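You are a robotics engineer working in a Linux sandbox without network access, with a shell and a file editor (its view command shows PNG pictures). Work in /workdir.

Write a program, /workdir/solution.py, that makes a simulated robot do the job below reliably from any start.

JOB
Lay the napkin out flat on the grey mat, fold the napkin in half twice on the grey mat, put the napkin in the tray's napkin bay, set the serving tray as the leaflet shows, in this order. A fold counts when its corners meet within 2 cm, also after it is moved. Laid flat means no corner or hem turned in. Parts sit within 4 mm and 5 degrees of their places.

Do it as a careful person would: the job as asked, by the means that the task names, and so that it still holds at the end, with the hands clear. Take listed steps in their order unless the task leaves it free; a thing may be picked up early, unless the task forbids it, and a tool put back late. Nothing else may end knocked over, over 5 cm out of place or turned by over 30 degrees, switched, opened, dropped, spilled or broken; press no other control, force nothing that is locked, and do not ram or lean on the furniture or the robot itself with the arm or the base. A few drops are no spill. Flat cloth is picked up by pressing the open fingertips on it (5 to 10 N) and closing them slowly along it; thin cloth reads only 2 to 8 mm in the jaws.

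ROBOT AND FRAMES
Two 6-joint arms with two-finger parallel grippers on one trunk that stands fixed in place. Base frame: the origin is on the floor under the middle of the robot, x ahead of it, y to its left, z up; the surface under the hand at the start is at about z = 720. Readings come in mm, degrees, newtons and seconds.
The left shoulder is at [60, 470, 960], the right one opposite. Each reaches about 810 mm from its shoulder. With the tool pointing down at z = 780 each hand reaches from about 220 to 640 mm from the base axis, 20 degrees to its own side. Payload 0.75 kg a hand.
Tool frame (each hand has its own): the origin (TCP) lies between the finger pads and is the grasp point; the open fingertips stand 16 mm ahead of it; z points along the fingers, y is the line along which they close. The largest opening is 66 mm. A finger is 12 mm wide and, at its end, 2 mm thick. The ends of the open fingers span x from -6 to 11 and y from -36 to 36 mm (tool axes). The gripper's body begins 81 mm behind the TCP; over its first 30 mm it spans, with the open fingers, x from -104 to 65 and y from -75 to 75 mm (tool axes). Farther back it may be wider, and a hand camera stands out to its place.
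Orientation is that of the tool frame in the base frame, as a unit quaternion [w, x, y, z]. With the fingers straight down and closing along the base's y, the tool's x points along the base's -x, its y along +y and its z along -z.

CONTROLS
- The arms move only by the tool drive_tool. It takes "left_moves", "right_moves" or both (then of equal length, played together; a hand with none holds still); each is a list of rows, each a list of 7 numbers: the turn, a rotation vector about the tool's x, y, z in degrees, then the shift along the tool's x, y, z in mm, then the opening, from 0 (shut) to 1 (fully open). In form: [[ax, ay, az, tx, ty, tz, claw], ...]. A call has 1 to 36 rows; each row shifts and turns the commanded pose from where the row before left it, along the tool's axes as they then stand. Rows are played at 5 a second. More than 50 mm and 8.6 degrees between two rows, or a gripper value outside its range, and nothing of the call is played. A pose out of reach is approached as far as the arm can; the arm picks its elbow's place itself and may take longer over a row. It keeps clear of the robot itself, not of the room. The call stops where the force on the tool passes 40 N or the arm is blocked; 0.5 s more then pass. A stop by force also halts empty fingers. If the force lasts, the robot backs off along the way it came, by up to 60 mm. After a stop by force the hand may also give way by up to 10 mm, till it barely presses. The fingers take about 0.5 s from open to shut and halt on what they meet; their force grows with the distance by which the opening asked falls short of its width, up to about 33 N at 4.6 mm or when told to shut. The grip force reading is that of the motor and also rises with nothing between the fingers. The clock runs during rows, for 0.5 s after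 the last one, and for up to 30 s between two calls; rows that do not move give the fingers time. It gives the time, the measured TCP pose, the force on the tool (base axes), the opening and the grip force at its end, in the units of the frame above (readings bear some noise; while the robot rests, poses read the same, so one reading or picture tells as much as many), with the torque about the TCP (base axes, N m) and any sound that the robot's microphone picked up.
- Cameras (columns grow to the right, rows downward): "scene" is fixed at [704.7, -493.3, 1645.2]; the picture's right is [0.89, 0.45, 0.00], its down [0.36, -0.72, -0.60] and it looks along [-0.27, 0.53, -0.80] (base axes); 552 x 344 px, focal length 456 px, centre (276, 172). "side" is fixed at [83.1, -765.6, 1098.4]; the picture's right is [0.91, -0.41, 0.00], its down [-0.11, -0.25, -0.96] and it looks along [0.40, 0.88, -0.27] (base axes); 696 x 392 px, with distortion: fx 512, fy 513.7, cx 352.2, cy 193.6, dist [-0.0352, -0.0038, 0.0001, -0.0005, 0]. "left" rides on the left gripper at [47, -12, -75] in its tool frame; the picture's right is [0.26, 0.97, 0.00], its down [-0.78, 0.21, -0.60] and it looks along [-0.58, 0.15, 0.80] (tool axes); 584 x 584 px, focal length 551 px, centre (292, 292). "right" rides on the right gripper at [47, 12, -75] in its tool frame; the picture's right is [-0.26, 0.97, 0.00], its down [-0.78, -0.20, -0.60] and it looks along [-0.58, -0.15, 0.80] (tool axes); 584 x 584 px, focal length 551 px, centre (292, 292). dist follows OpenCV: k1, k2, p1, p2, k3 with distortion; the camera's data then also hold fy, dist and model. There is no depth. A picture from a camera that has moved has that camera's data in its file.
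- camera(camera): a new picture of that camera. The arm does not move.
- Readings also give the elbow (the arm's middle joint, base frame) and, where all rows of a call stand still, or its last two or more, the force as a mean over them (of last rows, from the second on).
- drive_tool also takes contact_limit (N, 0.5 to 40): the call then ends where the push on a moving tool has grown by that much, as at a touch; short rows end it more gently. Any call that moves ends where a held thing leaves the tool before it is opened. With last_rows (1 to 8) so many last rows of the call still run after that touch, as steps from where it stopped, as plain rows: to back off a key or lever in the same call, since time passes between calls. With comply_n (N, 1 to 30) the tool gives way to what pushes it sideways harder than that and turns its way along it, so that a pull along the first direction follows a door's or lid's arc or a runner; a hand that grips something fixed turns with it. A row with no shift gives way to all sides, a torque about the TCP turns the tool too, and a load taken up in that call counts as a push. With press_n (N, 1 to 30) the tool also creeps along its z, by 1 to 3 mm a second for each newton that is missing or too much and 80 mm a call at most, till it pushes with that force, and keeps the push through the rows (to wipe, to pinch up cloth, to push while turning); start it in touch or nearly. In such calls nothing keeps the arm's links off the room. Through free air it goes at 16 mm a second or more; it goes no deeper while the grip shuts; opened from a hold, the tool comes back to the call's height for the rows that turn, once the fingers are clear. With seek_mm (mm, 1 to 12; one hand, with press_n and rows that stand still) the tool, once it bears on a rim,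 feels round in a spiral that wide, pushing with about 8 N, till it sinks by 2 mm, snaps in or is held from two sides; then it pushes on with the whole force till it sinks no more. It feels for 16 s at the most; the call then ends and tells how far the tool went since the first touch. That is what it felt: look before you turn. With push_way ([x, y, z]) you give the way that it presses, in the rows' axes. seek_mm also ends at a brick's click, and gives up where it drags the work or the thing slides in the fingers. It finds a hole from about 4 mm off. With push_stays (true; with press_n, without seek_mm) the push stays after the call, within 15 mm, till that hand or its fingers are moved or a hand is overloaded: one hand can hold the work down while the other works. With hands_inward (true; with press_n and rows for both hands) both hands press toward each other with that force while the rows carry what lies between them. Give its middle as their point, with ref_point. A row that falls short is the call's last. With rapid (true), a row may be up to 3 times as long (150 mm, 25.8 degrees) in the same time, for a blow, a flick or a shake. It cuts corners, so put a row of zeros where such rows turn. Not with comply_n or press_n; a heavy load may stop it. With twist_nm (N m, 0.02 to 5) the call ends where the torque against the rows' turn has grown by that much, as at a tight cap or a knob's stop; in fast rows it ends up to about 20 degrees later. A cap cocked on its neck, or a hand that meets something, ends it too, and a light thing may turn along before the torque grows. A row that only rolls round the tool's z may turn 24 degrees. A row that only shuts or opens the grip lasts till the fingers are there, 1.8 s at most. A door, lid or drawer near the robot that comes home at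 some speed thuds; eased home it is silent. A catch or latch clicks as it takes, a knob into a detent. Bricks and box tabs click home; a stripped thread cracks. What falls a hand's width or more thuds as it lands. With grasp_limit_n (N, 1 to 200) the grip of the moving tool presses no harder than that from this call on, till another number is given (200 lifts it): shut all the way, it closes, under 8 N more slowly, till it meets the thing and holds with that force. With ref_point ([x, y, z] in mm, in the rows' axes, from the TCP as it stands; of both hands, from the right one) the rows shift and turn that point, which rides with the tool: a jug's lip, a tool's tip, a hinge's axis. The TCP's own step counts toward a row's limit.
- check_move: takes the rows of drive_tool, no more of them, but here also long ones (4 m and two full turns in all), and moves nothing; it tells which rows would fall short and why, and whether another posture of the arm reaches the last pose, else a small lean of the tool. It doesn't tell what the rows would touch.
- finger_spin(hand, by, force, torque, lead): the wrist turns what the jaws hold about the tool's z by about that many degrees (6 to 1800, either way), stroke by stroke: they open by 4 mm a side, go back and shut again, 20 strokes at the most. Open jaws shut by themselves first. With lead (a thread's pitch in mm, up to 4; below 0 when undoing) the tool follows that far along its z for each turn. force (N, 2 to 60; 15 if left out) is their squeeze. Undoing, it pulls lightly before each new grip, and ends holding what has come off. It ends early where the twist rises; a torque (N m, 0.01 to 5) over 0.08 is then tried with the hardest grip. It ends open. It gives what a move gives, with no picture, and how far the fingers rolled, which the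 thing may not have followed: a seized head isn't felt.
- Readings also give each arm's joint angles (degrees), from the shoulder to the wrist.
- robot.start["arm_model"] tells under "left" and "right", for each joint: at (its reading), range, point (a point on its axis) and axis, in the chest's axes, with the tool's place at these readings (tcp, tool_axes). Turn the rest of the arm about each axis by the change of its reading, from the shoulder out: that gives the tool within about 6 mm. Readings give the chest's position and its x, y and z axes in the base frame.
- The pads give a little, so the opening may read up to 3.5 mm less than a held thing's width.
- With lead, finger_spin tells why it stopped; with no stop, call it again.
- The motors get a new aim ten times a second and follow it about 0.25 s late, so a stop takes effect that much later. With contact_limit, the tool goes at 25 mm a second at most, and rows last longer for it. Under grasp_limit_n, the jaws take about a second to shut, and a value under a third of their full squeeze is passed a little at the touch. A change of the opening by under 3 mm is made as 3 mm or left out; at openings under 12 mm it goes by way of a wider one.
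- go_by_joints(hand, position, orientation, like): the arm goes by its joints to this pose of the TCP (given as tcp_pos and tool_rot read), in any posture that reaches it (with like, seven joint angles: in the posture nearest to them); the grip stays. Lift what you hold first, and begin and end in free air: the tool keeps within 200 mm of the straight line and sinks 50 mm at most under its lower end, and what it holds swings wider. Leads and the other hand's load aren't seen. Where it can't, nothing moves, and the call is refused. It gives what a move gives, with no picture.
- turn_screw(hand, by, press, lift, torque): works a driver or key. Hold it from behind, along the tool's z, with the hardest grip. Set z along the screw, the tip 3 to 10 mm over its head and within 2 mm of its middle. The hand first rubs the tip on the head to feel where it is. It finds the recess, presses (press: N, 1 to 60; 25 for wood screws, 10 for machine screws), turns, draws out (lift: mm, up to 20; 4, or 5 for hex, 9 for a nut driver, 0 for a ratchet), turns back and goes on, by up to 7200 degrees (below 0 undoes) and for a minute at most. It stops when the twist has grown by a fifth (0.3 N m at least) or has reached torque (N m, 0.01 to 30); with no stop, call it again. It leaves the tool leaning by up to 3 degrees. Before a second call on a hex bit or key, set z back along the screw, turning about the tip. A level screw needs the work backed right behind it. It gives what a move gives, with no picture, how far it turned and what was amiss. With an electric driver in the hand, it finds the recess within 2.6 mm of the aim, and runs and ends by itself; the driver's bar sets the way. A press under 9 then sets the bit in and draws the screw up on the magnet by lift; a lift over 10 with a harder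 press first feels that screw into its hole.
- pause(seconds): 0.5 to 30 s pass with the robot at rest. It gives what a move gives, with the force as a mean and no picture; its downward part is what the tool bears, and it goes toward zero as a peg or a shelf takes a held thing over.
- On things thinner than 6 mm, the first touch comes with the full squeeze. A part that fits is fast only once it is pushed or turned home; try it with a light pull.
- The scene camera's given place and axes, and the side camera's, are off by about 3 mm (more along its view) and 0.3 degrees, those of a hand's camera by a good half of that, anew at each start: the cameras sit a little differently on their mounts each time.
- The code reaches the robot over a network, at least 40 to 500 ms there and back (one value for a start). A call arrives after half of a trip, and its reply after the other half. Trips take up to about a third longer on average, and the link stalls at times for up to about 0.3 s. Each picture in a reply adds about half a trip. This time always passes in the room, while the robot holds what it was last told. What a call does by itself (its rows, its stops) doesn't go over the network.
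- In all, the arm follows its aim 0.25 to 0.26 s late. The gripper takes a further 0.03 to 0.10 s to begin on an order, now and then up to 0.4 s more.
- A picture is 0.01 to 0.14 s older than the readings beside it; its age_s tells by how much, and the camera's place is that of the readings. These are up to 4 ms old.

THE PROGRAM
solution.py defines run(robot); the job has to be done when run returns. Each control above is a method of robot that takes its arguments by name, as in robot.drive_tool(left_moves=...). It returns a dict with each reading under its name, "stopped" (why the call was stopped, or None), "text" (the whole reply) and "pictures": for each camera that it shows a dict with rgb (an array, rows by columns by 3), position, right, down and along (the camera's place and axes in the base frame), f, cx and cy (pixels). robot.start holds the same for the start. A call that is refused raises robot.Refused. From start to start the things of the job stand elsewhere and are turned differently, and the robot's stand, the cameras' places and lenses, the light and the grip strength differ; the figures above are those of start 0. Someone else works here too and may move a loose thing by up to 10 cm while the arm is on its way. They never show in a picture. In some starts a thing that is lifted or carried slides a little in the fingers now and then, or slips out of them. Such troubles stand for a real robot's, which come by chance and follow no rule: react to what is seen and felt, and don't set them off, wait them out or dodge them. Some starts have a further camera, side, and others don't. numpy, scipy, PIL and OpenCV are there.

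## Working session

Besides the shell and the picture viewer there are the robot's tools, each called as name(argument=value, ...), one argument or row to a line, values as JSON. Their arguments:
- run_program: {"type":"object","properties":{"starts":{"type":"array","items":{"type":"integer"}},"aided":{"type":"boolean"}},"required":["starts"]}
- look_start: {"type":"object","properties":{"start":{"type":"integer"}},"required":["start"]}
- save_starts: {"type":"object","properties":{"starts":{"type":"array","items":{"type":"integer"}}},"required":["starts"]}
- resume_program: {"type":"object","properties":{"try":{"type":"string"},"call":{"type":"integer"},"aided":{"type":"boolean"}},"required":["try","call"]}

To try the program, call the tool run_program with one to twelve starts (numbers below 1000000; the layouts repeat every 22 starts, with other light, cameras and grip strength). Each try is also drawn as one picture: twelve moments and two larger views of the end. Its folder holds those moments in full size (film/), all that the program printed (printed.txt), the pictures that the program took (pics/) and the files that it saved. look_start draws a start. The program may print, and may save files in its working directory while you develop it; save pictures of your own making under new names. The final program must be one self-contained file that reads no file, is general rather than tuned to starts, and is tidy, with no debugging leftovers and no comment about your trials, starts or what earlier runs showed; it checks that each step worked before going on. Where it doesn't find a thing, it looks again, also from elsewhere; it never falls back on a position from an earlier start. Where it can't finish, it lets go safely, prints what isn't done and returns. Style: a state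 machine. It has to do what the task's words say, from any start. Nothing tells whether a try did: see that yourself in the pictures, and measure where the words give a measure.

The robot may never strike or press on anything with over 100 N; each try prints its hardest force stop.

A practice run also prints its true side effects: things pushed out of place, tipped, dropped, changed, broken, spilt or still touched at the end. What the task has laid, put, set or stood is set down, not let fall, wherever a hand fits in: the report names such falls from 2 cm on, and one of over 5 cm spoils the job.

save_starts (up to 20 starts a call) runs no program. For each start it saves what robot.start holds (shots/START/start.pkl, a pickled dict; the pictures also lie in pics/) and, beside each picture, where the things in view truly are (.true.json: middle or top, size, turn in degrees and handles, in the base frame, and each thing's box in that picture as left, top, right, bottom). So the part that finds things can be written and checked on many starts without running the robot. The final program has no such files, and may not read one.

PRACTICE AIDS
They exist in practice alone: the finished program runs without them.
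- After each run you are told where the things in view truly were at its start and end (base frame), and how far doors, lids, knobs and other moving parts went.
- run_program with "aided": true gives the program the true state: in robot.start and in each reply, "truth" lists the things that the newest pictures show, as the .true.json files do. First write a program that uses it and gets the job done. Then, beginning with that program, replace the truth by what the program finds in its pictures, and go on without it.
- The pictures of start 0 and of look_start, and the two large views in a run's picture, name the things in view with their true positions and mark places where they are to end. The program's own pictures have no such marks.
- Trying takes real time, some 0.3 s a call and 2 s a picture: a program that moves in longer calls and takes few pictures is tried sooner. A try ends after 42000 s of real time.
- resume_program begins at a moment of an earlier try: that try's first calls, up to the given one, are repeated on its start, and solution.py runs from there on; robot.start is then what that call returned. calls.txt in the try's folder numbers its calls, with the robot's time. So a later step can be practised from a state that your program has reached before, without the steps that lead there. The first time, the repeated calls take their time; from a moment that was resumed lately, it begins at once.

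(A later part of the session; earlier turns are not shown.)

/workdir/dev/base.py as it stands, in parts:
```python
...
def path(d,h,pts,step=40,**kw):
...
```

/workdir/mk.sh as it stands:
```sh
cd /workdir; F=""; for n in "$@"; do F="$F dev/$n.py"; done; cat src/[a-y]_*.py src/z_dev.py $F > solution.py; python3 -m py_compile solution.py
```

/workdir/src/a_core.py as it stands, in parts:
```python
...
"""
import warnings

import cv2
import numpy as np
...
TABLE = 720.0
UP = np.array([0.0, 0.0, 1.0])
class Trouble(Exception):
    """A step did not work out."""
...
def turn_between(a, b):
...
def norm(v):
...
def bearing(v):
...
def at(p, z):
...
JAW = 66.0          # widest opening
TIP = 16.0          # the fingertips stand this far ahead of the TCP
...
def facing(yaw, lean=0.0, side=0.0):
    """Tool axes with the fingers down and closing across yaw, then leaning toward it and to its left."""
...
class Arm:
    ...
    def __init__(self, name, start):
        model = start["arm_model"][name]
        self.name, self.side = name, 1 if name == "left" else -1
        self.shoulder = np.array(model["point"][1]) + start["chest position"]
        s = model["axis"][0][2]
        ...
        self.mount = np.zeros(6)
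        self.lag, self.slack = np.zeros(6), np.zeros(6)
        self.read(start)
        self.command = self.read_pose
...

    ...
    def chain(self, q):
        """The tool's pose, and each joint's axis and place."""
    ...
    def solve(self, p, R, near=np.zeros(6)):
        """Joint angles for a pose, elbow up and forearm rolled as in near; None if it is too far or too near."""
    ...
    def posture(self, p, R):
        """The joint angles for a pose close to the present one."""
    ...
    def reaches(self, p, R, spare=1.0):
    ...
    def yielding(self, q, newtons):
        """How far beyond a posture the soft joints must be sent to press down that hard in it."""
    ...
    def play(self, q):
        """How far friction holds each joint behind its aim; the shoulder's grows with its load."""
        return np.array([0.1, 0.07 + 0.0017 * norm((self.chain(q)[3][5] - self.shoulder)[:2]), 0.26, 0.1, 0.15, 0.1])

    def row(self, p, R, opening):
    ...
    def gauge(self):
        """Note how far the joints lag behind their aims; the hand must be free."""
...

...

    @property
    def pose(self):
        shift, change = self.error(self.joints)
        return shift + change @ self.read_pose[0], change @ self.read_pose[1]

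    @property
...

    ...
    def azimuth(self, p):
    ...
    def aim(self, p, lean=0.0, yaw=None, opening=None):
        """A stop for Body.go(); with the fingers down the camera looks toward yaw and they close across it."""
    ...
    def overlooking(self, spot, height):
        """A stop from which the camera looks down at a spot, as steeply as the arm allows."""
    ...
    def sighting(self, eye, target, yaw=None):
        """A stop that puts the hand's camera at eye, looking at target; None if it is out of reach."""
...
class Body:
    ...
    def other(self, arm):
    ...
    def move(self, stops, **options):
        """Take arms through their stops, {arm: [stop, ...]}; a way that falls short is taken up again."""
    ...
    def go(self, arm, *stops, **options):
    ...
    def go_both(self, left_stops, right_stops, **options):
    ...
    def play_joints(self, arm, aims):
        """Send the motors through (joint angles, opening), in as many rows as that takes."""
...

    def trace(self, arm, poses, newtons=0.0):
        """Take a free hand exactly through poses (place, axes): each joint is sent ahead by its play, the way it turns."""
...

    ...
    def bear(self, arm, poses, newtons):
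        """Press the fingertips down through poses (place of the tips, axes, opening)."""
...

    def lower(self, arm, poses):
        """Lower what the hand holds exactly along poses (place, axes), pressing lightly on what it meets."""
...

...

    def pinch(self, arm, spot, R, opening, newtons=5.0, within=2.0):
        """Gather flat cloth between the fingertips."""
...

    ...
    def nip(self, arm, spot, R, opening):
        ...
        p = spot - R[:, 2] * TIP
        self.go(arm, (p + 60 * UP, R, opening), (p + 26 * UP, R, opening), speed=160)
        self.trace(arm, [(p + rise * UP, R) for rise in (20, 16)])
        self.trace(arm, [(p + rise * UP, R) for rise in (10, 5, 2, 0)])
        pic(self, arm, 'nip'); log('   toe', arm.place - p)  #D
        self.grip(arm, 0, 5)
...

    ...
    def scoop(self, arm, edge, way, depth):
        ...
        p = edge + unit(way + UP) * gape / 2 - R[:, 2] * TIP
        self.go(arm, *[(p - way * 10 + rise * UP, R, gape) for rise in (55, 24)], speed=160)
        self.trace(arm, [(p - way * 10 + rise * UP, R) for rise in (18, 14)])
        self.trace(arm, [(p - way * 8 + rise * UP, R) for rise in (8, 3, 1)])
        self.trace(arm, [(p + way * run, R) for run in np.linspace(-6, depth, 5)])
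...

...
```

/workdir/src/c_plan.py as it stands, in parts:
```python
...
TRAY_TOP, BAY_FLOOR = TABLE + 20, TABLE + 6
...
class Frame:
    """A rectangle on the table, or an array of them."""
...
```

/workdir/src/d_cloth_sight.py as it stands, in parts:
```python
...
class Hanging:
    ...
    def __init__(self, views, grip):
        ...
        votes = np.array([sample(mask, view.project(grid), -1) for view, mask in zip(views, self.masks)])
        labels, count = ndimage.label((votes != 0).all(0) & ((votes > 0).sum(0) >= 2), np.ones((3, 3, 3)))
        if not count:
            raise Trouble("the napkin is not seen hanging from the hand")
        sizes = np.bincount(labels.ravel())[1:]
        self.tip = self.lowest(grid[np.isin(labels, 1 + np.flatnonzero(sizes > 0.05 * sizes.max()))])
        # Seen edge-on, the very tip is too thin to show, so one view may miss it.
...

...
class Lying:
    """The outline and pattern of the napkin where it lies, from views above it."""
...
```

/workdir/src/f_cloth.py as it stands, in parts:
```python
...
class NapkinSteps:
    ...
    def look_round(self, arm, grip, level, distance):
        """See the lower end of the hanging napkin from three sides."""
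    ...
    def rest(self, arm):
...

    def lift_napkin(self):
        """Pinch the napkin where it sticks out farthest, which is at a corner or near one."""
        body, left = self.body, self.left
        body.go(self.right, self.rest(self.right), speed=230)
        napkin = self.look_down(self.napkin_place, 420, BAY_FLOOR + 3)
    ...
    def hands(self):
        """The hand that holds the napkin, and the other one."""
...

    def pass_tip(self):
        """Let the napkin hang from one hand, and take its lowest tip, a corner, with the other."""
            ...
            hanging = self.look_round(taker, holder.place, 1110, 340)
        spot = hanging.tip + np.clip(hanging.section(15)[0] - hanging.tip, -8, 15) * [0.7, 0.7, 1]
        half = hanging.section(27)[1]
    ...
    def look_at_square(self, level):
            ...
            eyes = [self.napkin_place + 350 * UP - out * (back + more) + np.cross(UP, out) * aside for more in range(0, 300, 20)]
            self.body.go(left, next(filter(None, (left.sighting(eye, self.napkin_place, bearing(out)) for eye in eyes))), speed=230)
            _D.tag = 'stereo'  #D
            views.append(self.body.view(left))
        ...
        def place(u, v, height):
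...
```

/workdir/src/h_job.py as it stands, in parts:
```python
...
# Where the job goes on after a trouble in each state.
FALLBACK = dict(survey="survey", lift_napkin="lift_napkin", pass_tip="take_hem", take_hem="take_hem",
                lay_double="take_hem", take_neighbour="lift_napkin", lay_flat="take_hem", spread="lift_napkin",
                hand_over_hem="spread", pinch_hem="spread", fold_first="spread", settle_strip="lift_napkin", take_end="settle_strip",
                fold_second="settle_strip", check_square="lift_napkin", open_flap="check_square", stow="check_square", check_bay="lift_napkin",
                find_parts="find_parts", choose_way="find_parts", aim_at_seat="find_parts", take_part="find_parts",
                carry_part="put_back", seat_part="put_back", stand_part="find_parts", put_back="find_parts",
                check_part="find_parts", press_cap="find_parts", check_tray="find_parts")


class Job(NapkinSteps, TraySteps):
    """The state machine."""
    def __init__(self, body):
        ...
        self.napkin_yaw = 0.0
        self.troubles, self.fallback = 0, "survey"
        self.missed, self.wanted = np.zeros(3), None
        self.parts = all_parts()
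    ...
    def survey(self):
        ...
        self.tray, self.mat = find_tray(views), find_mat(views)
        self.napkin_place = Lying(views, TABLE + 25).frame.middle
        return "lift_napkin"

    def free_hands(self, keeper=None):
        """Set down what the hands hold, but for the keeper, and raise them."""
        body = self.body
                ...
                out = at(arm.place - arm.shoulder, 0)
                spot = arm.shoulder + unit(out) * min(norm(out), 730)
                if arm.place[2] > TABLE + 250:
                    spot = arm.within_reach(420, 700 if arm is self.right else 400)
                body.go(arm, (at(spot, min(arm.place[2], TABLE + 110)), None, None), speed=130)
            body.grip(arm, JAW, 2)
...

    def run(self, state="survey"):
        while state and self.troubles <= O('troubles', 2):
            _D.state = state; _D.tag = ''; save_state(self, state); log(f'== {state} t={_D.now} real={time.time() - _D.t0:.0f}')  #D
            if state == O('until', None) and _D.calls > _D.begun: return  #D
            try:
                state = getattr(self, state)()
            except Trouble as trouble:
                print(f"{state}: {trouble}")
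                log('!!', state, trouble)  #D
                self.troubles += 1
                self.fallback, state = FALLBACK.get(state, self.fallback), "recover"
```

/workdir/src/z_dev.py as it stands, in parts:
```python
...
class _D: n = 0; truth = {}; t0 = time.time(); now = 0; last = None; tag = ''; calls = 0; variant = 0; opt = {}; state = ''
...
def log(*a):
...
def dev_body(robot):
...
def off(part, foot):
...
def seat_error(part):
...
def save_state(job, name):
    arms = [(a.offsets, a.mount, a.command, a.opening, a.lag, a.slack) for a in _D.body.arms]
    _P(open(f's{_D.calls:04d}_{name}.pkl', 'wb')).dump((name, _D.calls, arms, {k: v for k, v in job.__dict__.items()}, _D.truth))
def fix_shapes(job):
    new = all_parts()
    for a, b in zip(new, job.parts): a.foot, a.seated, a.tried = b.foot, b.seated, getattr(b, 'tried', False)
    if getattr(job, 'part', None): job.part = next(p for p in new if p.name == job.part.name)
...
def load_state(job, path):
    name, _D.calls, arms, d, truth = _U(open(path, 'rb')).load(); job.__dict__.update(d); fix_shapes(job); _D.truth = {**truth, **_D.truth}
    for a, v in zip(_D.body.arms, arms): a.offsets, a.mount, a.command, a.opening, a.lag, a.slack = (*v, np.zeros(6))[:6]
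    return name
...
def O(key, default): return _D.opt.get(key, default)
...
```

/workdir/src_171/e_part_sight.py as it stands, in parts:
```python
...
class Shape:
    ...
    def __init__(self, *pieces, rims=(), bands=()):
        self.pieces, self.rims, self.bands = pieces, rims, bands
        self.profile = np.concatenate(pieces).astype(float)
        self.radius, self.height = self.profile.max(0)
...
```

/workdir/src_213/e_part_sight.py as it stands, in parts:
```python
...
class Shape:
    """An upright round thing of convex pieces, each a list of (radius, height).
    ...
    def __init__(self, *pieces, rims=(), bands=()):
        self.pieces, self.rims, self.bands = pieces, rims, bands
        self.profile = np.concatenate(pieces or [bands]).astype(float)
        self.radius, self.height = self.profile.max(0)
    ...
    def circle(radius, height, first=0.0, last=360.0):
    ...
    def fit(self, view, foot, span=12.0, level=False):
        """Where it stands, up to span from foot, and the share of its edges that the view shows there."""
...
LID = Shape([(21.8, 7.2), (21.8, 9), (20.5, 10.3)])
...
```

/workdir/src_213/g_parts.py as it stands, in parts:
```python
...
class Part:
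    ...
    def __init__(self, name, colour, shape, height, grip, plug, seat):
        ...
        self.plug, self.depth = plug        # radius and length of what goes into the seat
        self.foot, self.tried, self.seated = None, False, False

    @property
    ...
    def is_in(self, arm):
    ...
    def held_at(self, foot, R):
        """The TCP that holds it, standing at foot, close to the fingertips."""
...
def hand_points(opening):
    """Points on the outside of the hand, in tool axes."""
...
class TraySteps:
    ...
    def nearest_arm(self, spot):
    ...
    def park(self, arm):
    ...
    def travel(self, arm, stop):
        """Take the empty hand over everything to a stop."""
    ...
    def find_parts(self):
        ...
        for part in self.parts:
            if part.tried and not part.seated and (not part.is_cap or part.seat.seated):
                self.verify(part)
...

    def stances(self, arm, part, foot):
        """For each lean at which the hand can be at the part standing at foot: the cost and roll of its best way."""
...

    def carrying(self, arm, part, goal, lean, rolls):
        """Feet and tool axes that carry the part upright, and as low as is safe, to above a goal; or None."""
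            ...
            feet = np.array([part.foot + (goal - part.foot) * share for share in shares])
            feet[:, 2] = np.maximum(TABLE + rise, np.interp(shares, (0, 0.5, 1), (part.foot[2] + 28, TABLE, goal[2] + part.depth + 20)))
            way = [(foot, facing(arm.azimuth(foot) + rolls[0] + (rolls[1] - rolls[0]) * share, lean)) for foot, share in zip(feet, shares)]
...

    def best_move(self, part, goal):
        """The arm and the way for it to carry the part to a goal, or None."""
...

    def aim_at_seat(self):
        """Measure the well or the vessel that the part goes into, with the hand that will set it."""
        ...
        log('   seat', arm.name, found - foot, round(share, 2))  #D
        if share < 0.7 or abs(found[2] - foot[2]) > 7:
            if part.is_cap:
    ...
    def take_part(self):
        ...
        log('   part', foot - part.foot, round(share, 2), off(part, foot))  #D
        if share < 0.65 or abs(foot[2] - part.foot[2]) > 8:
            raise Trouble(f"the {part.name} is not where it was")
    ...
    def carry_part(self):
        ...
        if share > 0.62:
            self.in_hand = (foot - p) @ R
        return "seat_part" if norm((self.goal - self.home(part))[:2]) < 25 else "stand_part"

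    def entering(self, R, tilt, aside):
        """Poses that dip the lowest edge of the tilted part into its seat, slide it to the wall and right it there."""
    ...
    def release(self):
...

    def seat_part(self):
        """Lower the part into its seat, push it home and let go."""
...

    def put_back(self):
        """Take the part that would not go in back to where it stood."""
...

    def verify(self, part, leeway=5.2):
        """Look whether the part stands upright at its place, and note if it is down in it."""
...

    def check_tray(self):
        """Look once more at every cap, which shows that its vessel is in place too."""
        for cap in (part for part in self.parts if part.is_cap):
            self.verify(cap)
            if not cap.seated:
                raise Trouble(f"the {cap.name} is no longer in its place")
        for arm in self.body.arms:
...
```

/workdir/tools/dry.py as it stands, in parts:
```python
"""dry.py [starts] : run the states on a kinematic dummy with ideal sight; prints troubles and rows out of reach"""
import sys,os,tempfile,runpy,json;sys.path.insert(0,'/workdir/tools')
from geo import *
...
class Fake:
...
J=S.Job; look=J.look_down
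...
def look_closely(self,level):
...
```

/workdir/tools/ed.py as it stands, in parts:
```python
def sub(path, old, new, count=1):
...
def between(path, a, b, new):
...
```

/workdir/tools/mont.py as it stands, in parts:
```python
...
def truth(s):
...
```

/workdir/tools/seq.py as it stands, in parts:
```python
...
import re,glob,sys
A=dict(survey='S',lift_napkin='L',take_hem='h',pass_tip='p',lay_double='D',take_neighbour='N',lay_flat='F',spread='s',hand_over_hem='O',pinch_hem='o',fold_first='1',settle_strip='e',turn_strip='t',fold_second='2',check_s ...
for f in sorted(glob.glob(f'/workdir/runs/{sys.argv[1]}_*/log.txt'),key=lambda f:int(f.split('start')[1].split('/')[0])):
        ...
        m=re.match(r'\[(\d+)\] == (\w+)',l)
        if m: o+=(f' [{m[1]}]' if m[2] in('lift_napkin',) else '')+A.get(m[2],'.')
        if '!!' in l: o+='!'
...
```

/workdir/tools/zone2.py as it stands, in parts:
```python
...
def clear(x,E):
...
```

```bash
cd /workdir && cp -r src src_214a && cat tools/ed.py && python3 - <<'EOF'
import sys;sys.path.insert(0,'/workdir/tools'); from ed import *
sub(A,'''        self.lag, self.slack = np.zeros(6), np.zeros(6)
''','''        self.lag, self.slack, self.friction = np.zeros(6), np.zeros(6), np.ones(6)
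''')
sub(A,'''        return np.array([0.1, 0.07 + 0.0017 * norm((self.chain(q)[3][5] - self.shoulder)[:2]), 0.26, 0.1, 0.15, 0.1])
''','''        out = norm((self.chain(q)[3][5] - self.shoulder)[:2])
        return self.friction * [0.1, 0.07 + 0.0017 * out, 0.26, 0.1, 0.15, 0.1]

    def strength(self, p, R):
        """How hard the hand can press down in a pose before a joint is sent to its limit."""
        q = self.solve(p, R)
        return next((newtons for newtons in range(32, 0, -4) if self.reaches(*self.chain(q + self.yielding(q, newtons))[:2], 0.3)), 0)
''')
sub(A,'''    def trace(self, arm, poses, newtons=0.0):''','''    def feel_friction(self, arm):
        """Come to the present posture from either side, to learn how far friction holds the shoulder and the elbow back."""
        q, lags = arm.posture(*arm.command) + arm.offsets, []
        for way in (1, -1):
            self.play_joints(arm, [(q - way * step, arm.opening) for step in (2, 4, 4, 3, 2, 1.2, 0.5, 0)])
            arm.gauge()
            lags.append(arm.lag)
        log('   friction', arm.name, np.round((lags[0] - lags[1]) / 2 / arm.play(q), 2).tolist(), np.round((lags[0] + lags[1]) / 2, 2).tolist())  #D
        arm.friction[1:3] *= np.clip((lags[0] - lags[1]) / 2 / arm.play(q), 0.3, 2)[1:3]

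    def trace(self, arm, poses, newtons=0.0):''')
between(A,'''    def lower(self, arm, poses):''','''    def pinch(self''','''    def hover(self, arm, p, R, opening=None):
        """Bring the free hand exactly to a pose from above, so that its joints are ready to go on downward."""
        self.go(arm, (p + 26 * UP, R, opening), speed=110)
        for rises in ((18, 12), (5, 0)):
            ceiling = max(arm.place[2] - 2, p[2] - 3)
            self.trace(arm, [(at(p, min(p[2] + rise, ceiling)), R) for rise in rises])
            log('      hover', round(ceiling + 2 - p[2]), arm.place - p)  #D

    def lower(self, arm, poses):
        """Lower what the hand holds exactly along poses (place, axes), pressing lightly on what it meets."""
        first, R = poses[0]
        self.hover(arm, first + 9 * UP, R)
        log('      over', arm.place - first - 9 * UP)  #D
        self.trace(arm, [(first + rise * UP, R) for rise in (5, 2.5)] + poses, 1.5)
        log('      down', arm.place - poses[-1][0], arm.force)  #D

    def push(self, arm, pushes, enough=np.inf):
        """Push straight down with growing force, or until the hand has sunk far enough, and ease off."""
        tips, R, most = arm.tips, arm.pose[1], max(arm.strength(*arm.pose), 8)
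        for newtons in pushes:
            self.bear(arm, [(at(tips, arm.tips[2] - 1), R, arm.opening)] * 2, min(newtons, most))
            log('      push', min(newtons, most), arm.tips - tips, arm.force)  #D
            if newtons >= most or norm(arm.force) > 28 or newtons > 12 and tips[2] - arm.tips[2] > enough:
                break
        self.bear(arm, [(at(tips, arm.tips[2]), R, arm.opening)], 0)

''')
sub(A,'''        self.go(arm, (p + 60 * UP, R, opening), (p + 26 * UP, R, opening), speed=160)
        self.trace(arm, [(p + rise * UP, R) for rise in (20, 16)])
        self.trace(arm, [(p + rise * UP, R) for rise in (10, 5, 2, 0)])
''','''        self.go(arm, (p + 75 * UP, R, opening), speed=180)
        self.hover(arm, p + 16 * UP, R)
        self.trace(arm, [(p + rise * UP, R) for rise in (10, 5, 2, 0)])
''')
sub(A,'''        self.go(arm, *[(p - way * 10 + rise * UP, R, gape) for rise in (55, 24)], speed=160)
        self.trace(arm, [(p - way * 10 + rise * UP, R) for rise in (18, 14)])
''','''        self.go(arm, (p - way * 10 + 70 * UP, R, gape), speed=180)
        self.hover(arm, p - way * 10 + 14 * UP, R)
''')
# ---- tray
sub(G,'''        self.foot, self.tried, self.seated = None, False, False
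''','''        self.foot, self.seated, self.pressed = None, False, not self.is_cap
        self.setter = None                  # the arm and the tool axes that set it, and how high that arm saw its seat
''')
sub(G,'''            if part.tried and not part.seated and''','''            if part.setter and not part.seated and''')
between(G,'''    def stances(self''','''    def carrying(''','''    def stances(self, arm, part, foot, push=8):
        """For each lean at which the hand can be at the part standing at foot: the cost and roll of its best way."""
        found, hand = {}, hand_points(min(part.width + 18, JAW) if foot[2] < TABLE + 4 else part.width + 9)
        for lean in range(-35, 56, 5) if norm((foot - arm.shoulder)[:2]) < 775 else ():
            for roll in sorted(range(-160, 161, 20), key=abs):
                if lean in found and found[lean][0] < 0.15 * abs(roll):
                    break
                R = facing(arm.azimuth(foot) + roll, lean)
                p = part.held_at(foot, R)
                if arm.reaches(p, R, 1.3) and arm.reaches(p - R[:, 2] * 55, R) and arm.reaches(p - 8 * UP, R, 0.3):
                    room = self.room(np.array([p + hand @ R.T - R[:, 2] * back for back in (0, 28, 55)]), part, foot[0])
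                    cost = 0.15 * abs(roll) + 2 * max(0, 12 - room) + max(0, push - arm.strength(p, R))
                    if room > 1 and (lean not in found or cost < found[lean][0]):
                        found[lean] = cost, roll
        return found

''')
sub(G,'''goal[2] + part.depth + 20)))''','''goal[2] + part.depth + 32)))''')
between(G,'''    def best_move(self''','''    def aim_at_seat(''','''    def best_move(self, part, goal, seating=False):
        """The arm and the way for it to carry the part to a goal, or None; only the nearer arm seats parts at full stretch."""
        options = []
        for arm in self.body.arms:
            first = self.stances(arm, part, part.foot)
            if first and not (seating and arm is not self.nearest_arm(goal) and norm((goal - arm.shoulder)[:2]) > 715):
                last = self.stances(arm, part, goal, 28 if seating and part.is_cap else 8)
                options += [(first[lean][0] + last[lean][0] + 0.4 * abs(lean - 15), arm, lean, (first[lean][1], last[lean][1]))
                            for lean in first if lean in last and (lean < 45 or arm is self.nearest_arm(part.foot) or lean <= min(last) + 10)]
        for cost, arm, lean, rolls in sorted(options, key=lambda option: option[0]):
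            way = self.carrying(arm, part, goal, lean, rolls)
            if way:
                _D.move = ('   move', part.name, arm.name, 'lean', lean, 'rolls', rolls, 'cost', round(cost), 'rise', round(way[1][0][2] - TABLE), 'to', goal, 'strength', arm.strength(part.held_at(goal, way[-1][1]), way[-1][1]))  #D
                return arm, way
        return None

    def choose_way(self):
        """Plan the next part's move: into its place, or first to a free spot from where a hand can take it there."""
        part = self.part = next((part for part in self.parts if not (part.seated and part.pressed)), None)
        if not part or part.seated:
            return "press_cap" if part else "check_tray"
        foot, home = part.foot, self.home(part)
        self.goal, self.move = home, norm((foot - home)[:2]) > 40 and self.best_move(part, home, True)
        if self.move:
            return "aim_at_seat"
        setter, patch = self.nearest_arm(home), np.concatenate([Shape.circle(radius, 15) for radius in (12, 44)])
        spots = np.array([[x, self.tray.middle[1] + y, TABLE] for x in range(270, 520, 30) for y in range(-330, 331, 15)])
        spots = [spot for spot in spots if self.room(spot + patch, part) > 14]
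        spots.sort(key=lambda spot: max(norm(spot - setter.shoulder), 560) + max(norm(spot - self.right.shoulder), 600) + 0.15 * norm(spot - foot))
        for spot in spots[:40:2]:
            part.foot = spot
            onward = self.best_move(part, home, True)
            part.foot = foot
            self.goal, self.move = spot, onward and self.best_move(part, spot)
            if self.move:
                return "take_part"
        raise Trouble(f"no hand can bring the {part.name} to its place")

''')
sub(G,'''abs(found[2] - foot[2]) > 7:''','''abs(found[2] - foot[2]) > 13:''')
sub(G,'''abs(foot[2] - part.foot[2]) > 8:''','''abs(foot[2] - part.foot[2]) > 13:''')
sub(G,'''            self.in_hand = (foot - p) @ R
        return''','''            self.in_hand = (at(foot, (p + R @ self.in_hand)[2]) - p if part.shape is LID else foot - p) @ R
        return''')
between(G,'''    def seat_part(self''','''    def put_back(''','''    def above_goal(self):
        arm = self.move[0]
        return (arm.place + arm.pose[1] @ self.in_hand - self.goal)[2]

    def seat_part(self):
        """Lower the part into its seat, push it home and let go."""
        body, part, (arm, way) = self.body, self.part, self.move
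        R, step = turn_between(way[-1][1] @ self.upright, UP) @ way[-1][1], 2.5 if part.is_cap else 4.0
        part.setter = arm, R, self.goal[2]
        for aside in ((0, 0), (0, 0), (1, 0), (-1, 0), (0, 1), (0, -1)):
            body.lower(arm, self.entering(R, 0 if part.is_cap else 10, step * np.array([*aside, 0])))
            body.push(arm, (4,))
            log('      above', round(self.above_goal(), 1))  #D
            if not part.is_in(arm):
                raise Trouble(f"the {part.name} slipped from the hand")
            if self.above_goal() < (part.depth - 2.5 if part.is_cap else 6):
                body.push(arm, (10, 17, 24, 30) if part.is_cap else (8,), self.above_goal() - (1.5 if part.shape is LID else -1))
                part.pressed = not part.is_cap or self.above_goal() < 2.5
                log('      left', round(self.above_goal(), 1))  #D
                self.release()
                return "check_part"
            body.go(arm, (arm.place + 30 * UP, arm.pose[1], None), speed=80)
        raise Trouble(f"the {part.name} does not go into its place")

    def stand_part(self):
        """Stand the part on the table."""
        body, part, (arm, way) = self.body, self.part, self.move
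        R = turn_between(way[-1][1] @ self.upright, UP) @ way[-1][1]
        body.lower(arm, [(self.goal + rise * UP - R @ self.in_hand, R) for rise in (2, 0, -2)])
        body.push(arm, (3, 5))
        if self.above_goal() > 10:
            raise Trouble(f"the {part.name} does not come down to the table")
        part.foot = at(arm.place + arm.pose[1] @ self.in_hand, self.goal[2])
        self.release()
        return "choose_way"

''')
between(G,'''    def verify(self''','''    def check_tray(''','''    def verify(self, part):
        """Look whether the part stands upright at its place, and note if it is down in it."""
        (arm, _, height), home = part.setter, self.home(part)
        view = self.look_closely(arm, home + part.height * UP)
        foot, share = part.shape.fit(view, at(home, height), 14)
        log('   verify', part.name, foot - home, 'proud', round(foot[2] - height, 1), round(share, 2), seat_error(part))  #D
        part.seated = share > 0.65 and norm((foot - home)[:2]) < 16 and foot[2] - height < 8
        part.foot = at(foot, home[2]) if part.seated else None
        return part.seated

    def check_part(self):
        if not self.verify(self.part):
            raise Trouble(f"the {self.part.name} does not sit in its place")
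        return "choose_way"

    def press_cap(self):
        """Press a cap that may stand proud down with the shut fingers."""
        body, part, (arm, R, height) = self.body, self.part, self.part.setter
        p = at(part.foot, height + part.height) - R[:, 2] * (TIP - 2)
        self.park(body.other(arm))
        self.travel(arm, (p + 50 * UP, R, 4))
        body.lower(arm, [(p + rise * UP, R) for rise in (5, 2, 0)])
        body.push(arm, (6, 14, 22, 29))
        body.go(arm, (arm.place + 40 * UP, R, None), speed=100)
        part.pressed = True
        return "check_part"

''')
sub(G,'''            self.verify(cap)
            if not cap.seated:
''','''            if not self.verify(cap):
''')
sub(E,'''    @property
    def label(self):
        return Shape(bands=self.bands)

''','')
sub(E,'''np.concatenate(pieces or [bands])''','''np.concatenate(pieces)''')
sub(Z,'''a.foot, a.seated, a.tried = b.foot, b.seated, getattr(b, 'tried', False)''','''a.foot, a.seated, a.setter, a.pressed = b.foot, b.seated, getattr(b, 'setter', None), getattr(b, 'pressed', b.seated or a.pressed)''')
sub(Z,'''a.opening, a.lag, a.slack) for a in''','''a.opening, a.lag, a.slack, a.friction) for a in''')
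sub(Z,'''a.lag, a.slack = (*v, np.zeros(6))[:6]''','''a.lag, a.slack, a.friction = (*v, *[np.zeros(6), np.ones(6)][len(v) - 5:])''')
EOF
ls tools
```

```text
def sub(path, old, new, count=1):
    path='/workdir/src/'+path; s=open(path).read(); assert old in s, (path, old[:60]); open(path,'w').write(s.replace(old,new,count))
def between(path, a, b, new):
    path='/workdir/src/'+path; s=open(path).read(); i=s.index(a); j=s.index(b,i) if b else len(s); open(path,'w').write(s[:i]+new+s[j:])
A,B,C,D,E,F,G,H,Z='a_core.py b_calib.py c_plan.py d_cloth_sight.py e_part_sight.py f_cloth.py g_parts.py h_job.py z_dev.py'.split()
ba.py
ba1.py
cs.py
dims.py
dims2.py
dry.py
ed.py
f1.py
f2.sh
first.py
ft.py
fv.py
geo.py
idn.py
leaf.py
lg.sh
looks.py
mont.py
mv.py
park.py
pf.py
pf2.py
q.py
reach.py
relief.py
row.py
rows.sh
rv.py
sc.py
seat.py
seq.py
shear.py
st.py
sum.sh
sv.py
tag.py
th.py
tv.py
two.sh
vc.py
vf.py
wf.py
zone.py
zone2.py
```

```bash
cd /workdir && python3 - <<'EOF'
import sys;sys.path.insert(0,'/workdir/tools'); from ed import *
sub(G,'''        part.setter = arm, R, self.goal[2]
''','''        part.setter, part.pressed = (arm, R, self.goal[2]), not part.is_cap
''')
sub(G,'''                part.pressed = not part.is_cap or self.above_goal() < 2.5''','''                part.pressed |= self.above_goal() < 2.5''')
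sub(A,'''import warnings
''','''import warnings
from collections import Counter
''')
sub(D,'''        labels, count = ndimage.label((votes != 0).all(0) & ((votes > 0).sum(0) >= 2), np.ones((3, 3, 3)))
        if not count:
            raise Trouble("the napkin is not seen hanging from the hand")
        sizes = np.bincount(labels.ravel())[1:]
''','''        labels, _ = ndimage.label((votes != 0).all(0) & ((votes > 0).sum(0) >= 2), np.ones((3, 3, 3)))
        sizes = np.bincount(labels.ravel(), minlength=2)[1:]
        log('   voxels', sorted(sizes)[-3:])  #D
        if sizes.max() < 200:
            raise Trouble("the napkin is not seen hanging from the hand")
''')
sub(F,'''    def lift_napkin(self):
        """Pinch the napkin where it sticks out farthest, which is at a corner or near one."""
        body, left = self.body, self.left
''','''    def find_napkin(self):
        """Look for the napkin all over the table."""
        views = []
        for arm, ys in ((self.right, (-250, -50)), (self.left, (100, 350, 620))):
            self.body.go_both([self.rest(self.left)], [self.rest(self.right)], speed=230)
            for y in ys:
                self.body.go(arm, arm.overlooking(np.array([430, y, TABLE]), 500), speed=230)
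                views.append(self.body.view(arm))
        self.napkin_place = Lying(views, TABLE + 15).frame.middle
        return "lift_napkin"

    def lift_napkin(self):
        """Pinch the napkin where it sticks out farthest, which is at a corner or near one."""
        body, left = self.body, self.left
        self.visits.clear()
''')
between(F,'''    def pass_tip(self):''','''        spot = hanging.tip + np.clip''','''    def hang_up(self, holder, taker):
        """Hold the napkin so that its tip hangs before the other hand's camera, and see it there."""
        high = np.array([320.0, 130.0 * holder.side, 1400.0 if holder is self.left else 1560.0])
        self.body.move({holder: [holder.aim(high, 80)], taker: [self.rest(taker)]})
        for _ in range(2):
            try:
                hanging = self.look_round(taker, holder.place, 1100, 340)
                rise = min(1100 - hanging.tip[2], 1570 - high[2])
                if abs(rise) < 50 and hanging.sure:
                    return hanging
            except Trouble:
                rise = -150
            high = high + rise * UP
            self.body.go(holder, holder.aim(high, 80))
        return self.look_round(taker, holder.place, 1110, 340)

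    def pass_tip(self):
        """Let the napkin hang from one hand, and take its lowest tip, a corner, with the other."""
        body, (holder, taker) = self.body, self.hands()
        hanging, side = self.hang_up(holder, taker), holder.side
''')
sub(F,'''            self.body.go(left, next(filter(None, (left.sighting(eye, self.napkin_place, bearing(out)) for eye in eyes))), speed=230)
''','''            stops = filter(None, (left.sighting(eye, self.napkin_place, bearing(out)) for eye in eyes))
            self.body.go(left, next(stops, None) or left.overlooking(self.napkin_place, 400), speed=230)
''')
sub(H,'''FALLBACK = dict(survey="survey", lift_napkin="lift_napkin", ''','''FALLBACK = dict(survey="survey", find_napkin="find_napkin", lift_napkin="find_napkin", ''')
sub(H,'''stand_part="find_parts"''','''stand_part="put_back"''')
sub(H,'''check_tray="find_parts")
''','''check_tray="find_parts")
# How often these states are tried before the napkin is taken up anew.
TRIES = dict(pass_tip=8, take_hem=12, spread=3, settle_strip=4, check_square=7)
''')
sub(H,'''        self.troubles, self.fallback = 0, "survey"
''','''        self.troubles, self.fallback, self.visits = 0, "survey", Counter()
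''')
sub(H,'''        self.napkin_place = Lying(views, TABLE + 25).frame.middle
''','''        self.napkin_place = Lying(views, TABLE + 25).frame.middle
        body.move({arm: [arm.aim((490, 190 * arm.side, 960), 20)] for arm in body.arms})
        for arm in body.arms:
            body.feel_friction(arm)
''')
sub(H,'''min(arm.place[2], TABLE + 110)''','''min(arm.place[2], TABLE + 60)''')
sub(H,'''min(norm(out), 730)''','''min(norm(out), 710)''')
between(H,'''    def run(self, state="survey"):''',None,'''    def run(self, state="survey"):
        while state and self.troubles <= O('troubles', 40):
            _D.state = state; _D.tag = ''; save_state(self, state); log(f'== {state} t={_D.now} real={time.time() - _D.t0:.0f}')  #D
            if state == O('until', None) and _D.calls > _D.begun: return  #D
            self.visits[state] += 1
            if self.visits[state] > TRIES.get(state, np.inf):
                log('!!', state, 'too often')  #D
                self.troubles, self.fallback, state = self.troubles + 1, "lift_napkin", "recover"
            try:
                state = getattr(self, state)()
            except (Trouble, self.body.robot.Refused) as trouble:
                print(f"{state}: {trouble}")
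                log('!!', state, trouble)  #D
                self.troubles, self.fallback, state = self.troubles + 1, FALLBACK.get(state, self.fallback), "recover"
''')
EOF
cat tools/zone2.py | head -30; sed -i "s/turn_strip='t'/take_end='t',open_flap='f',find_napkin='?',find_parts='P',seat_part='+',check_tray='C',press_cap='^'/; s/A.get(m\[2\],'.')/A.get(m[2],'')/" tools/seq.py
```

```text
from zone import *
from scipy.optimize import differential_evolution
free=[];hit=[]
for n,poses,lean,roll,k,why in D:
    if k==0: continue
    if k<len(poses) and 'body' in why: hit.append((n,*poses[k])); free.append((n,*poses[k-1]))
    elif k==len(poses): free.append((n,*poses[-1]))
print(len(free),len(hit))
def pts(n,p,R):
    a=A[n];q=a.solve(p,R);pl=a.chain(q)[3]
    return p,R,pl[2],pl[4]
def prep(L): return [np.array(x) for x in zip(*[pts(*e) for e in L])]
F,H=prep(free),prep(hit)
def clear(x,E):
    p,R,el,wr=E; X0,Z0,Y0,r0,r1,r2,rb,xa,xb,yb=x
    def d(P):
        e=np.stack([P[...,0]-X0,P[...,2]-Z0,abs(P[...,1])-Y0],-1)
        return np.linalg.norm(np.maximum(e,0),axis=-1)+np.minimum(e.max(-1),0)
    z=R[:,:,2]
    c=[d(p+z*16)-r0]+[d(p-z*s)-r0 for s in (0,40,80)]+[d(p-z*s)-r1 for s in (100,130,160,200)]+[d(wr+(el-wr)*s)-r2 for s in np.linspace(0,1,6)]
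    for v in ([xa,0,-96],[xb,0,-96],[0,yb,-96],[0,-yb,-96]): c.append(d(p+R@np.array(v))-rb)
    return np.min(c,0)
def cost(x): return (np.maximum(-clear(x,F),0)**1.5).sum()+(np.maximum(clear(x,H),0)**1.5).sum()
r=differential_evolution(cost,[(120,220),(760,860),(500,800),(0,60),(0,90),(0,90),(0,60),(-110,0),(0,80),(0,80)],seed=0,maxiter=150,tol=1e-3)
print(r.x,r.fun);print(np.sort(clear(r.x,F))[:12],np.sort(clear(r.x,H))[::-1][:12])
for e,c in zip(hit,clear(r.x,H)):
    if c>8: print(e[0],e[1],np.round(A[e[0]].stance(e[1],e[2])),c)
```

```bash
cd /workdir && sh mk.sh main && cat > tools/plans.py <<'EOF'
"""plans.py STARTS: plan all tray moves from the true places"""
from dry import *
import time
for no in eval(sys.argv[1]):
    T=truth(no); r=Fake(no); S._D.opt={}; job=J(S.dev_body(r)); t=T['serving tray']; job.tray=S.Frame(t['centre'],t['yaw']+90,S.TRAY_SIZE); t0=time.time()
    if any(p.name not in T for p in job.parts): print(no,'parts hidden'); continue
    for p in job.parts: p.foot=S.at(T[p.name]['centre'],720)
    out=''
    try:
        for _ in range(30):
            st=job.choose_way()
            if st=='check_tray': break
            m=S._D.move; job.part.foot=job.goal
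            if st=='aim_at_seat': job.part.seated=job.part.pressed=True; out+=f"{m[2][0]}{m[4]}"+(f"/{m[-1]}" if job.part.is_cap else '')+' | '
            else: out+=f"({m[2][0]}{m[4]}) "
    except S.Trouble as e: out+=str(e)
    print(no,out,round(time.time()-t0),'s')
EOF
cd tools; (timeout 550 python3 plans.py "range(0,11)" > /tmp/a.txt 2>&1 & timeout 550 python3 plans.py "range(11,22)" > /tmp/b.txt 2>&1; wait; cat /tmp/a.txt /tmp/b.txt)
```

```text
0 l10 | r25 | r40 | (r15) l15 | (r5) l0/32 | r25/32 | r40/32 | (r20) l15/32 |  2 s
1 r35 | r20 | r15 | (r45) l20 | r35/32 | r20/32 | r10/32 | no hand can bring the yellow stopper to its place 3 s
2 r40 | r20 | r10 | (r20) l40 | r35/32 | r20/32 | r15/32 | no hand can bring the yellow stopper to its place 2 s
3 r30 | r20 | r20 | (r20) l45 | r30/32 | r15/32 | r20/32 | (r25) l40/28 |  2 s
4 r30 | r20 | r20 | (r15) l25 | r25/32 | r15/32 | r15/32 | (r40) l25/32 |  1 s
5 (r25) l20 | (r10) l20 | l20 | (r25) l20 | (r25) l15/32 | (r20) l15/32 | l30/32 | l40/32 |  3 s
6 r20 | r15 | r10 | r35 | r20/32 | r15/32 | r0/32 | r35/32 |  1 s
7 r30 | r15 | r0 | (r15) l40 | r30/32 | r15/32 | r15/32 | no hand can bring the yellow stopper to its place 3 s
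8 l20 | (r35) l20 | (r10) l20 | (r15) l20 | l35/32 | l15/32 | l30/32 | (r25) l15/32 |  3 s
9 no hand can bring the salt pot to its place 2 s
10 l15 | (r15) l15 | (r-10) l5 | l25 | (r25) l15/32 | l15/32 | (r20) l10/32 | l15/32 |  3 s
11 (r10) l30 | (r10) l40 | r35 | (r20) l20 | (r5) l40/32 | (r5) l40/32 | r30/28 | (r25) l40/32 |  2 s
12 r40 | r25 | r20 | (r20) l40 | r40/32 | r25/32 | r15/32 | (r25) l40/32 |  1 s
13 (r40) l35 | r40 | r20 | (r20) l20 | (r40) l30/32 | r35/32 | r20/32 | (r40) l30/32 |  2 s
14 (r20) l20 | r40 | r25 | (r20) l15 | (r10) l15/32 | r40/32 | r20/32 | (r5) l15/32 |  2 s
15 (r10) l30 | (r20) l45 | r25 | (r20) l20 | (r20) l30/32 | (r5) l45/32 | r25/32 | (r25) l25/32 |  3 s
16 r35 | r15 | r15 | (r15) l20 | r35/32 | r15/32 | r5/32 | (r25) l40/32 |  1 s
17 r25 | r15 | r35 | (r15) l20 | r25/32 | r15/32 | r-5/32 | (r10) l40/32 |  1 s
18 l30 | l15 | l35 | (r15) l15 | (r10) l10/32 | (r-10) l10/32 | (r-25) l0/32 | (r25) l10/32 |  3 s
19 (r20) l20 | l40 | l20 | (r40) l15 | (r25) l15/32 | (r15) l15/32 | l30/32 | (r15) l15/32 |  3 s
20 r30 | r15 | r15 | (r15) l40 | r30/32 | r15/32 | r0/32 | no hand can bring the yellow stopper to its place 3 s
21 (r15) l25 | (r15) l25 | r30 | (r20) l20 | (r25) l25/32 | (r5) l25/32 | r30/32 | (r25) l25/32 |  3 s
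```

```bash
cd /workdir && python3 - <<'EOF'
import sys;sys.path.insert(0,'/workdir/tools'); from ed import *
between(G,'''    def best_move(self''','''        for cost, arm, lean, rolls in sorted''','''    def best_move(self, part, goal, stretch=np.inf):
        """The arm and the way for it to carry the part to a goal, or None; the farther arm may stretch only that far."""
        options = []
        for arm in self.body.arms:
            first = self.stances(arm, part, part.foot)
            if first and (arm is self.nearest_arm(goal) or norm((goal - arm.shoulder)[:2]) < stretch):
                last = self.stances(arm, part, goal, 28 if goal[2] > TRAY_TOP else 8)
                if arm is self.nearest_arm(part.foot) or norm((part.foot - arm.shoulder)[:2]) < stretch:
                    options += [(first[lean][0] + last[lean][0] + 0.4 * abs(lean - 15), arm, lean, (first[lean][1], last[lean][1]))
                                for lean in first if lean in last]
''')
between(G,'''        self.goal, self.move = home, norm''','''        raise Trouble(f"no hand can bring''','''        setter, patch = self.nearest_arm(home), np.concatenate([Shape.circle(radius, 15) for radius in (12, 44)])
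        spots = np.array([[x, self.tray.middle[1] + y, TABLE] for x in range(270, 520, 30) for y in range(-330, 331, 15)])
        spots = [spot for spot in spots if self.room(spot + patch, part) > 14]
        spots.sort(key=lambda spot: max(norm(spot - setter.shoulder), 560) + max(norm(spot - self.right.shoulder), 600) + 0.15 * norm(spot - foot))
        for stretch in (715, 775):
            self.goal, self.move = home, norm((foot - home)[:2]) > 40 and self.best_move(part, home, stretch)
            if self.move:
                return "aim_at_seat"
            for spot in spots[:40:2]:
                part.foot = spot
                onward = self.best_move(part, home, stretch)
                part.foot = foot
                self.goal, self.move = spot, onward and self.best_move(part, spot, stretch)
                if self.move:
                    return "take_part"
''')
between(G,'''    def press_cap(self''','''    def check_tray(''','''    def press_cap(self):
        """Press a cap that may stand proud down with the shut fingers."""
        body, part, arm = self.body, self.part, self.nearest_arm(self.part.foot)
        foot, share = part.shape.fit(self.look_closely(arm, part.foot + part.height * UP), part.foot, 16)
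        ways = [(cost + 0.4 * abs(lean), roll, lean) for lean, (cost, roll) in self.stances(arm, part, foot, 28).items()]
        if share < 0.65 or not ways:
            part.seated = False
            raise Trouble(f"the {part.name} cannot be pressed down")
        R = facing(arm.azimuth(foot) + min(ways)[1], min(ways)[2])
        p = foot + part.height * UP - R[:, 2] * (TIP - 2)
        self.travel(arm, (p + 50 * UP, R, 4))
        body.lower(arm, [(p + rise * UP, R) for rise in (3, 0)])
        body.push(arm, (6, 14, 22, 29))
        body.go(arm, (arm.place + 45 * UP, R, None), speed=100)
        part.pressed = True
        return "check_part"

''')
EOF
sh mk.sh main; cd tools; python3 plans.py "[1,2,7,9,18,20]"; cat > /tmp/t.py <<'EOF'
import sys; sys.path.insert(0,'/workdir/tools')
from dry import *
no=9
T=truth(no); r=Fake(no); S._D.opt={}; job=J(S.dev_body(r)); t=T['serving tray']; job.tray=S.Frame(t['centre'],t['yaw']+90,S.TRAY_SIZE)
for p in job.parts: p.foot=S.at(T[p.name]['centre'],720); print(p.name,p.foot)
p=job.parts[0]; h=job.home(p); print(h)
for a in job.body.arms: print(a.name, job.stances(a,p,h), job.stances(a,p,p.foot))
EOF
python3 /tmp/t.py | sed 's/np.float64//g' | cut -c1-400
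```

```text
1 r35 | r20 | r15 | (r15) l45 | r35/32 | r20/32 | r10/32 | r50/32 |  3 s
2 r40 | r20 | r10 | (r20) l40 | r35/32 | r20/32 | r15/32 | r55/32 |  3 s
7 r30 | r15 | r0 | (r15) l40 | r30/32 | r15/32 | r15/32 | (r15) l45/32 |  2 s
9 no hand can bring the salt pot to its place 4 s
18 l30 | l15 | l35 | (r15) l15 | (r10) l10/32 | (r-10) l10/32 | (r-25) l0/32 | (r25) l10/32 |  4 s
20 r30 | r15 | r15 | r50 | r30/32 | r15/32 | r0/32 | r45/32 |  5 s
salt pot [ 481. -214.  720.]
oregano pot [ 391. -186.  720.]
pepper pot [ 313. -213.  720.]
oil cruet [ 582. -164.  720.]
blue lid [ 553. -298.  720.]
green lid [ 440. -292.  720.]
black lid [ 339. -299.  720.]
yellow stopper [ 621. -247.  720.]
[605.   66.2 726. ]
left {-35: ((29.00704751308467), -160), -30: ((28.392304845413264), -160), 25: ((3.637585632290893), 0), 30: ((4.392304845413264), 0), 35: ((5.007047513084672), 0), 40: ((5.4771350724122385), 0), 45: ((5.798989873223491), 0), 50: ((5.970162406142208), 0), 55: ((5.989349944836249), 0)} {}
right {} {-35: (9.0, 60), -30: (9.0, 60), -25: (9.0, 60), -20: (9.0, 60), -15: (6.0, -40), -10: (3.0, 20), -5: (0.0, 0), 0: (0.0, 0), 5: (0.0, 0), 10: (0.0, 0), 15: (0.0, 0), 20: (0.0, 0), 25: (0.0, 0), 30: (0.0, 0), 35: (0.0, 0), 40: (0.0, 0), 45: (3.0, 20), 50: (3.0, 20), 55: (9.0, 60)}
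```

```bash
cd /workdir && cat tools/leaf.py | head -20; ls view | head -30; grep "move salt" runs/176_start9/log.txt
```

```text
import sys;sys.path.insert(0,'/workdir/tools')
from geo import *
S=lib(); ims=[]
for r in sys.argv[1:]:
    best=[]
    for p in pics(r):
        t=tr(p,'tray leaflet')
        if not t or p['cam'] not in('left','right'): continue
        v=mkview(S,p); c=np.array(t['centre']); a=np.radians(t['yaw']+90)
        side=np.array([-np.sin(a),np.cos(a),0]); up=np.array([np.cos(a)*0.3,np.sin(a)*0.3,0.954])
        X=c-np.arange(-330,330,0.7)[None,:,None]*side-np.arange(-170,170,0.7)[:,None,None]*up
        u=v.project(X).astype(np.float32); ok=((u>0)&(u<584)).all(-1).mean()
        best.append((ok/S.norm(c-v.eye)**0.5,cv2.remap(v.rgb,u[...,0],u[...,1],cv2.INTER_CUBIC)))
    best.sort(key=lambda b:-b[0]); ims+= [b[1] for b in best[:2]]
mont(ims,2,'/workdir/view/m.png',1)
a.png
b.png
h.png
m.png
m1.png
r0.png
r1.png
scenes0.png
scenes1.png
[59]    move salt pot right lean 10 rolls (0, -40) cost 8 rise 64 to [ 270. -146.  720.]
[80]    move salt pot left lean 40 rolls (-40, 0) cost 21 rise 46 to [606.7  67.3 726. ]
```

```bash
cd /workdir && python3 tools/leaf.py 176:9 2>&1 | tail -3
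```

```text
(no output)
```

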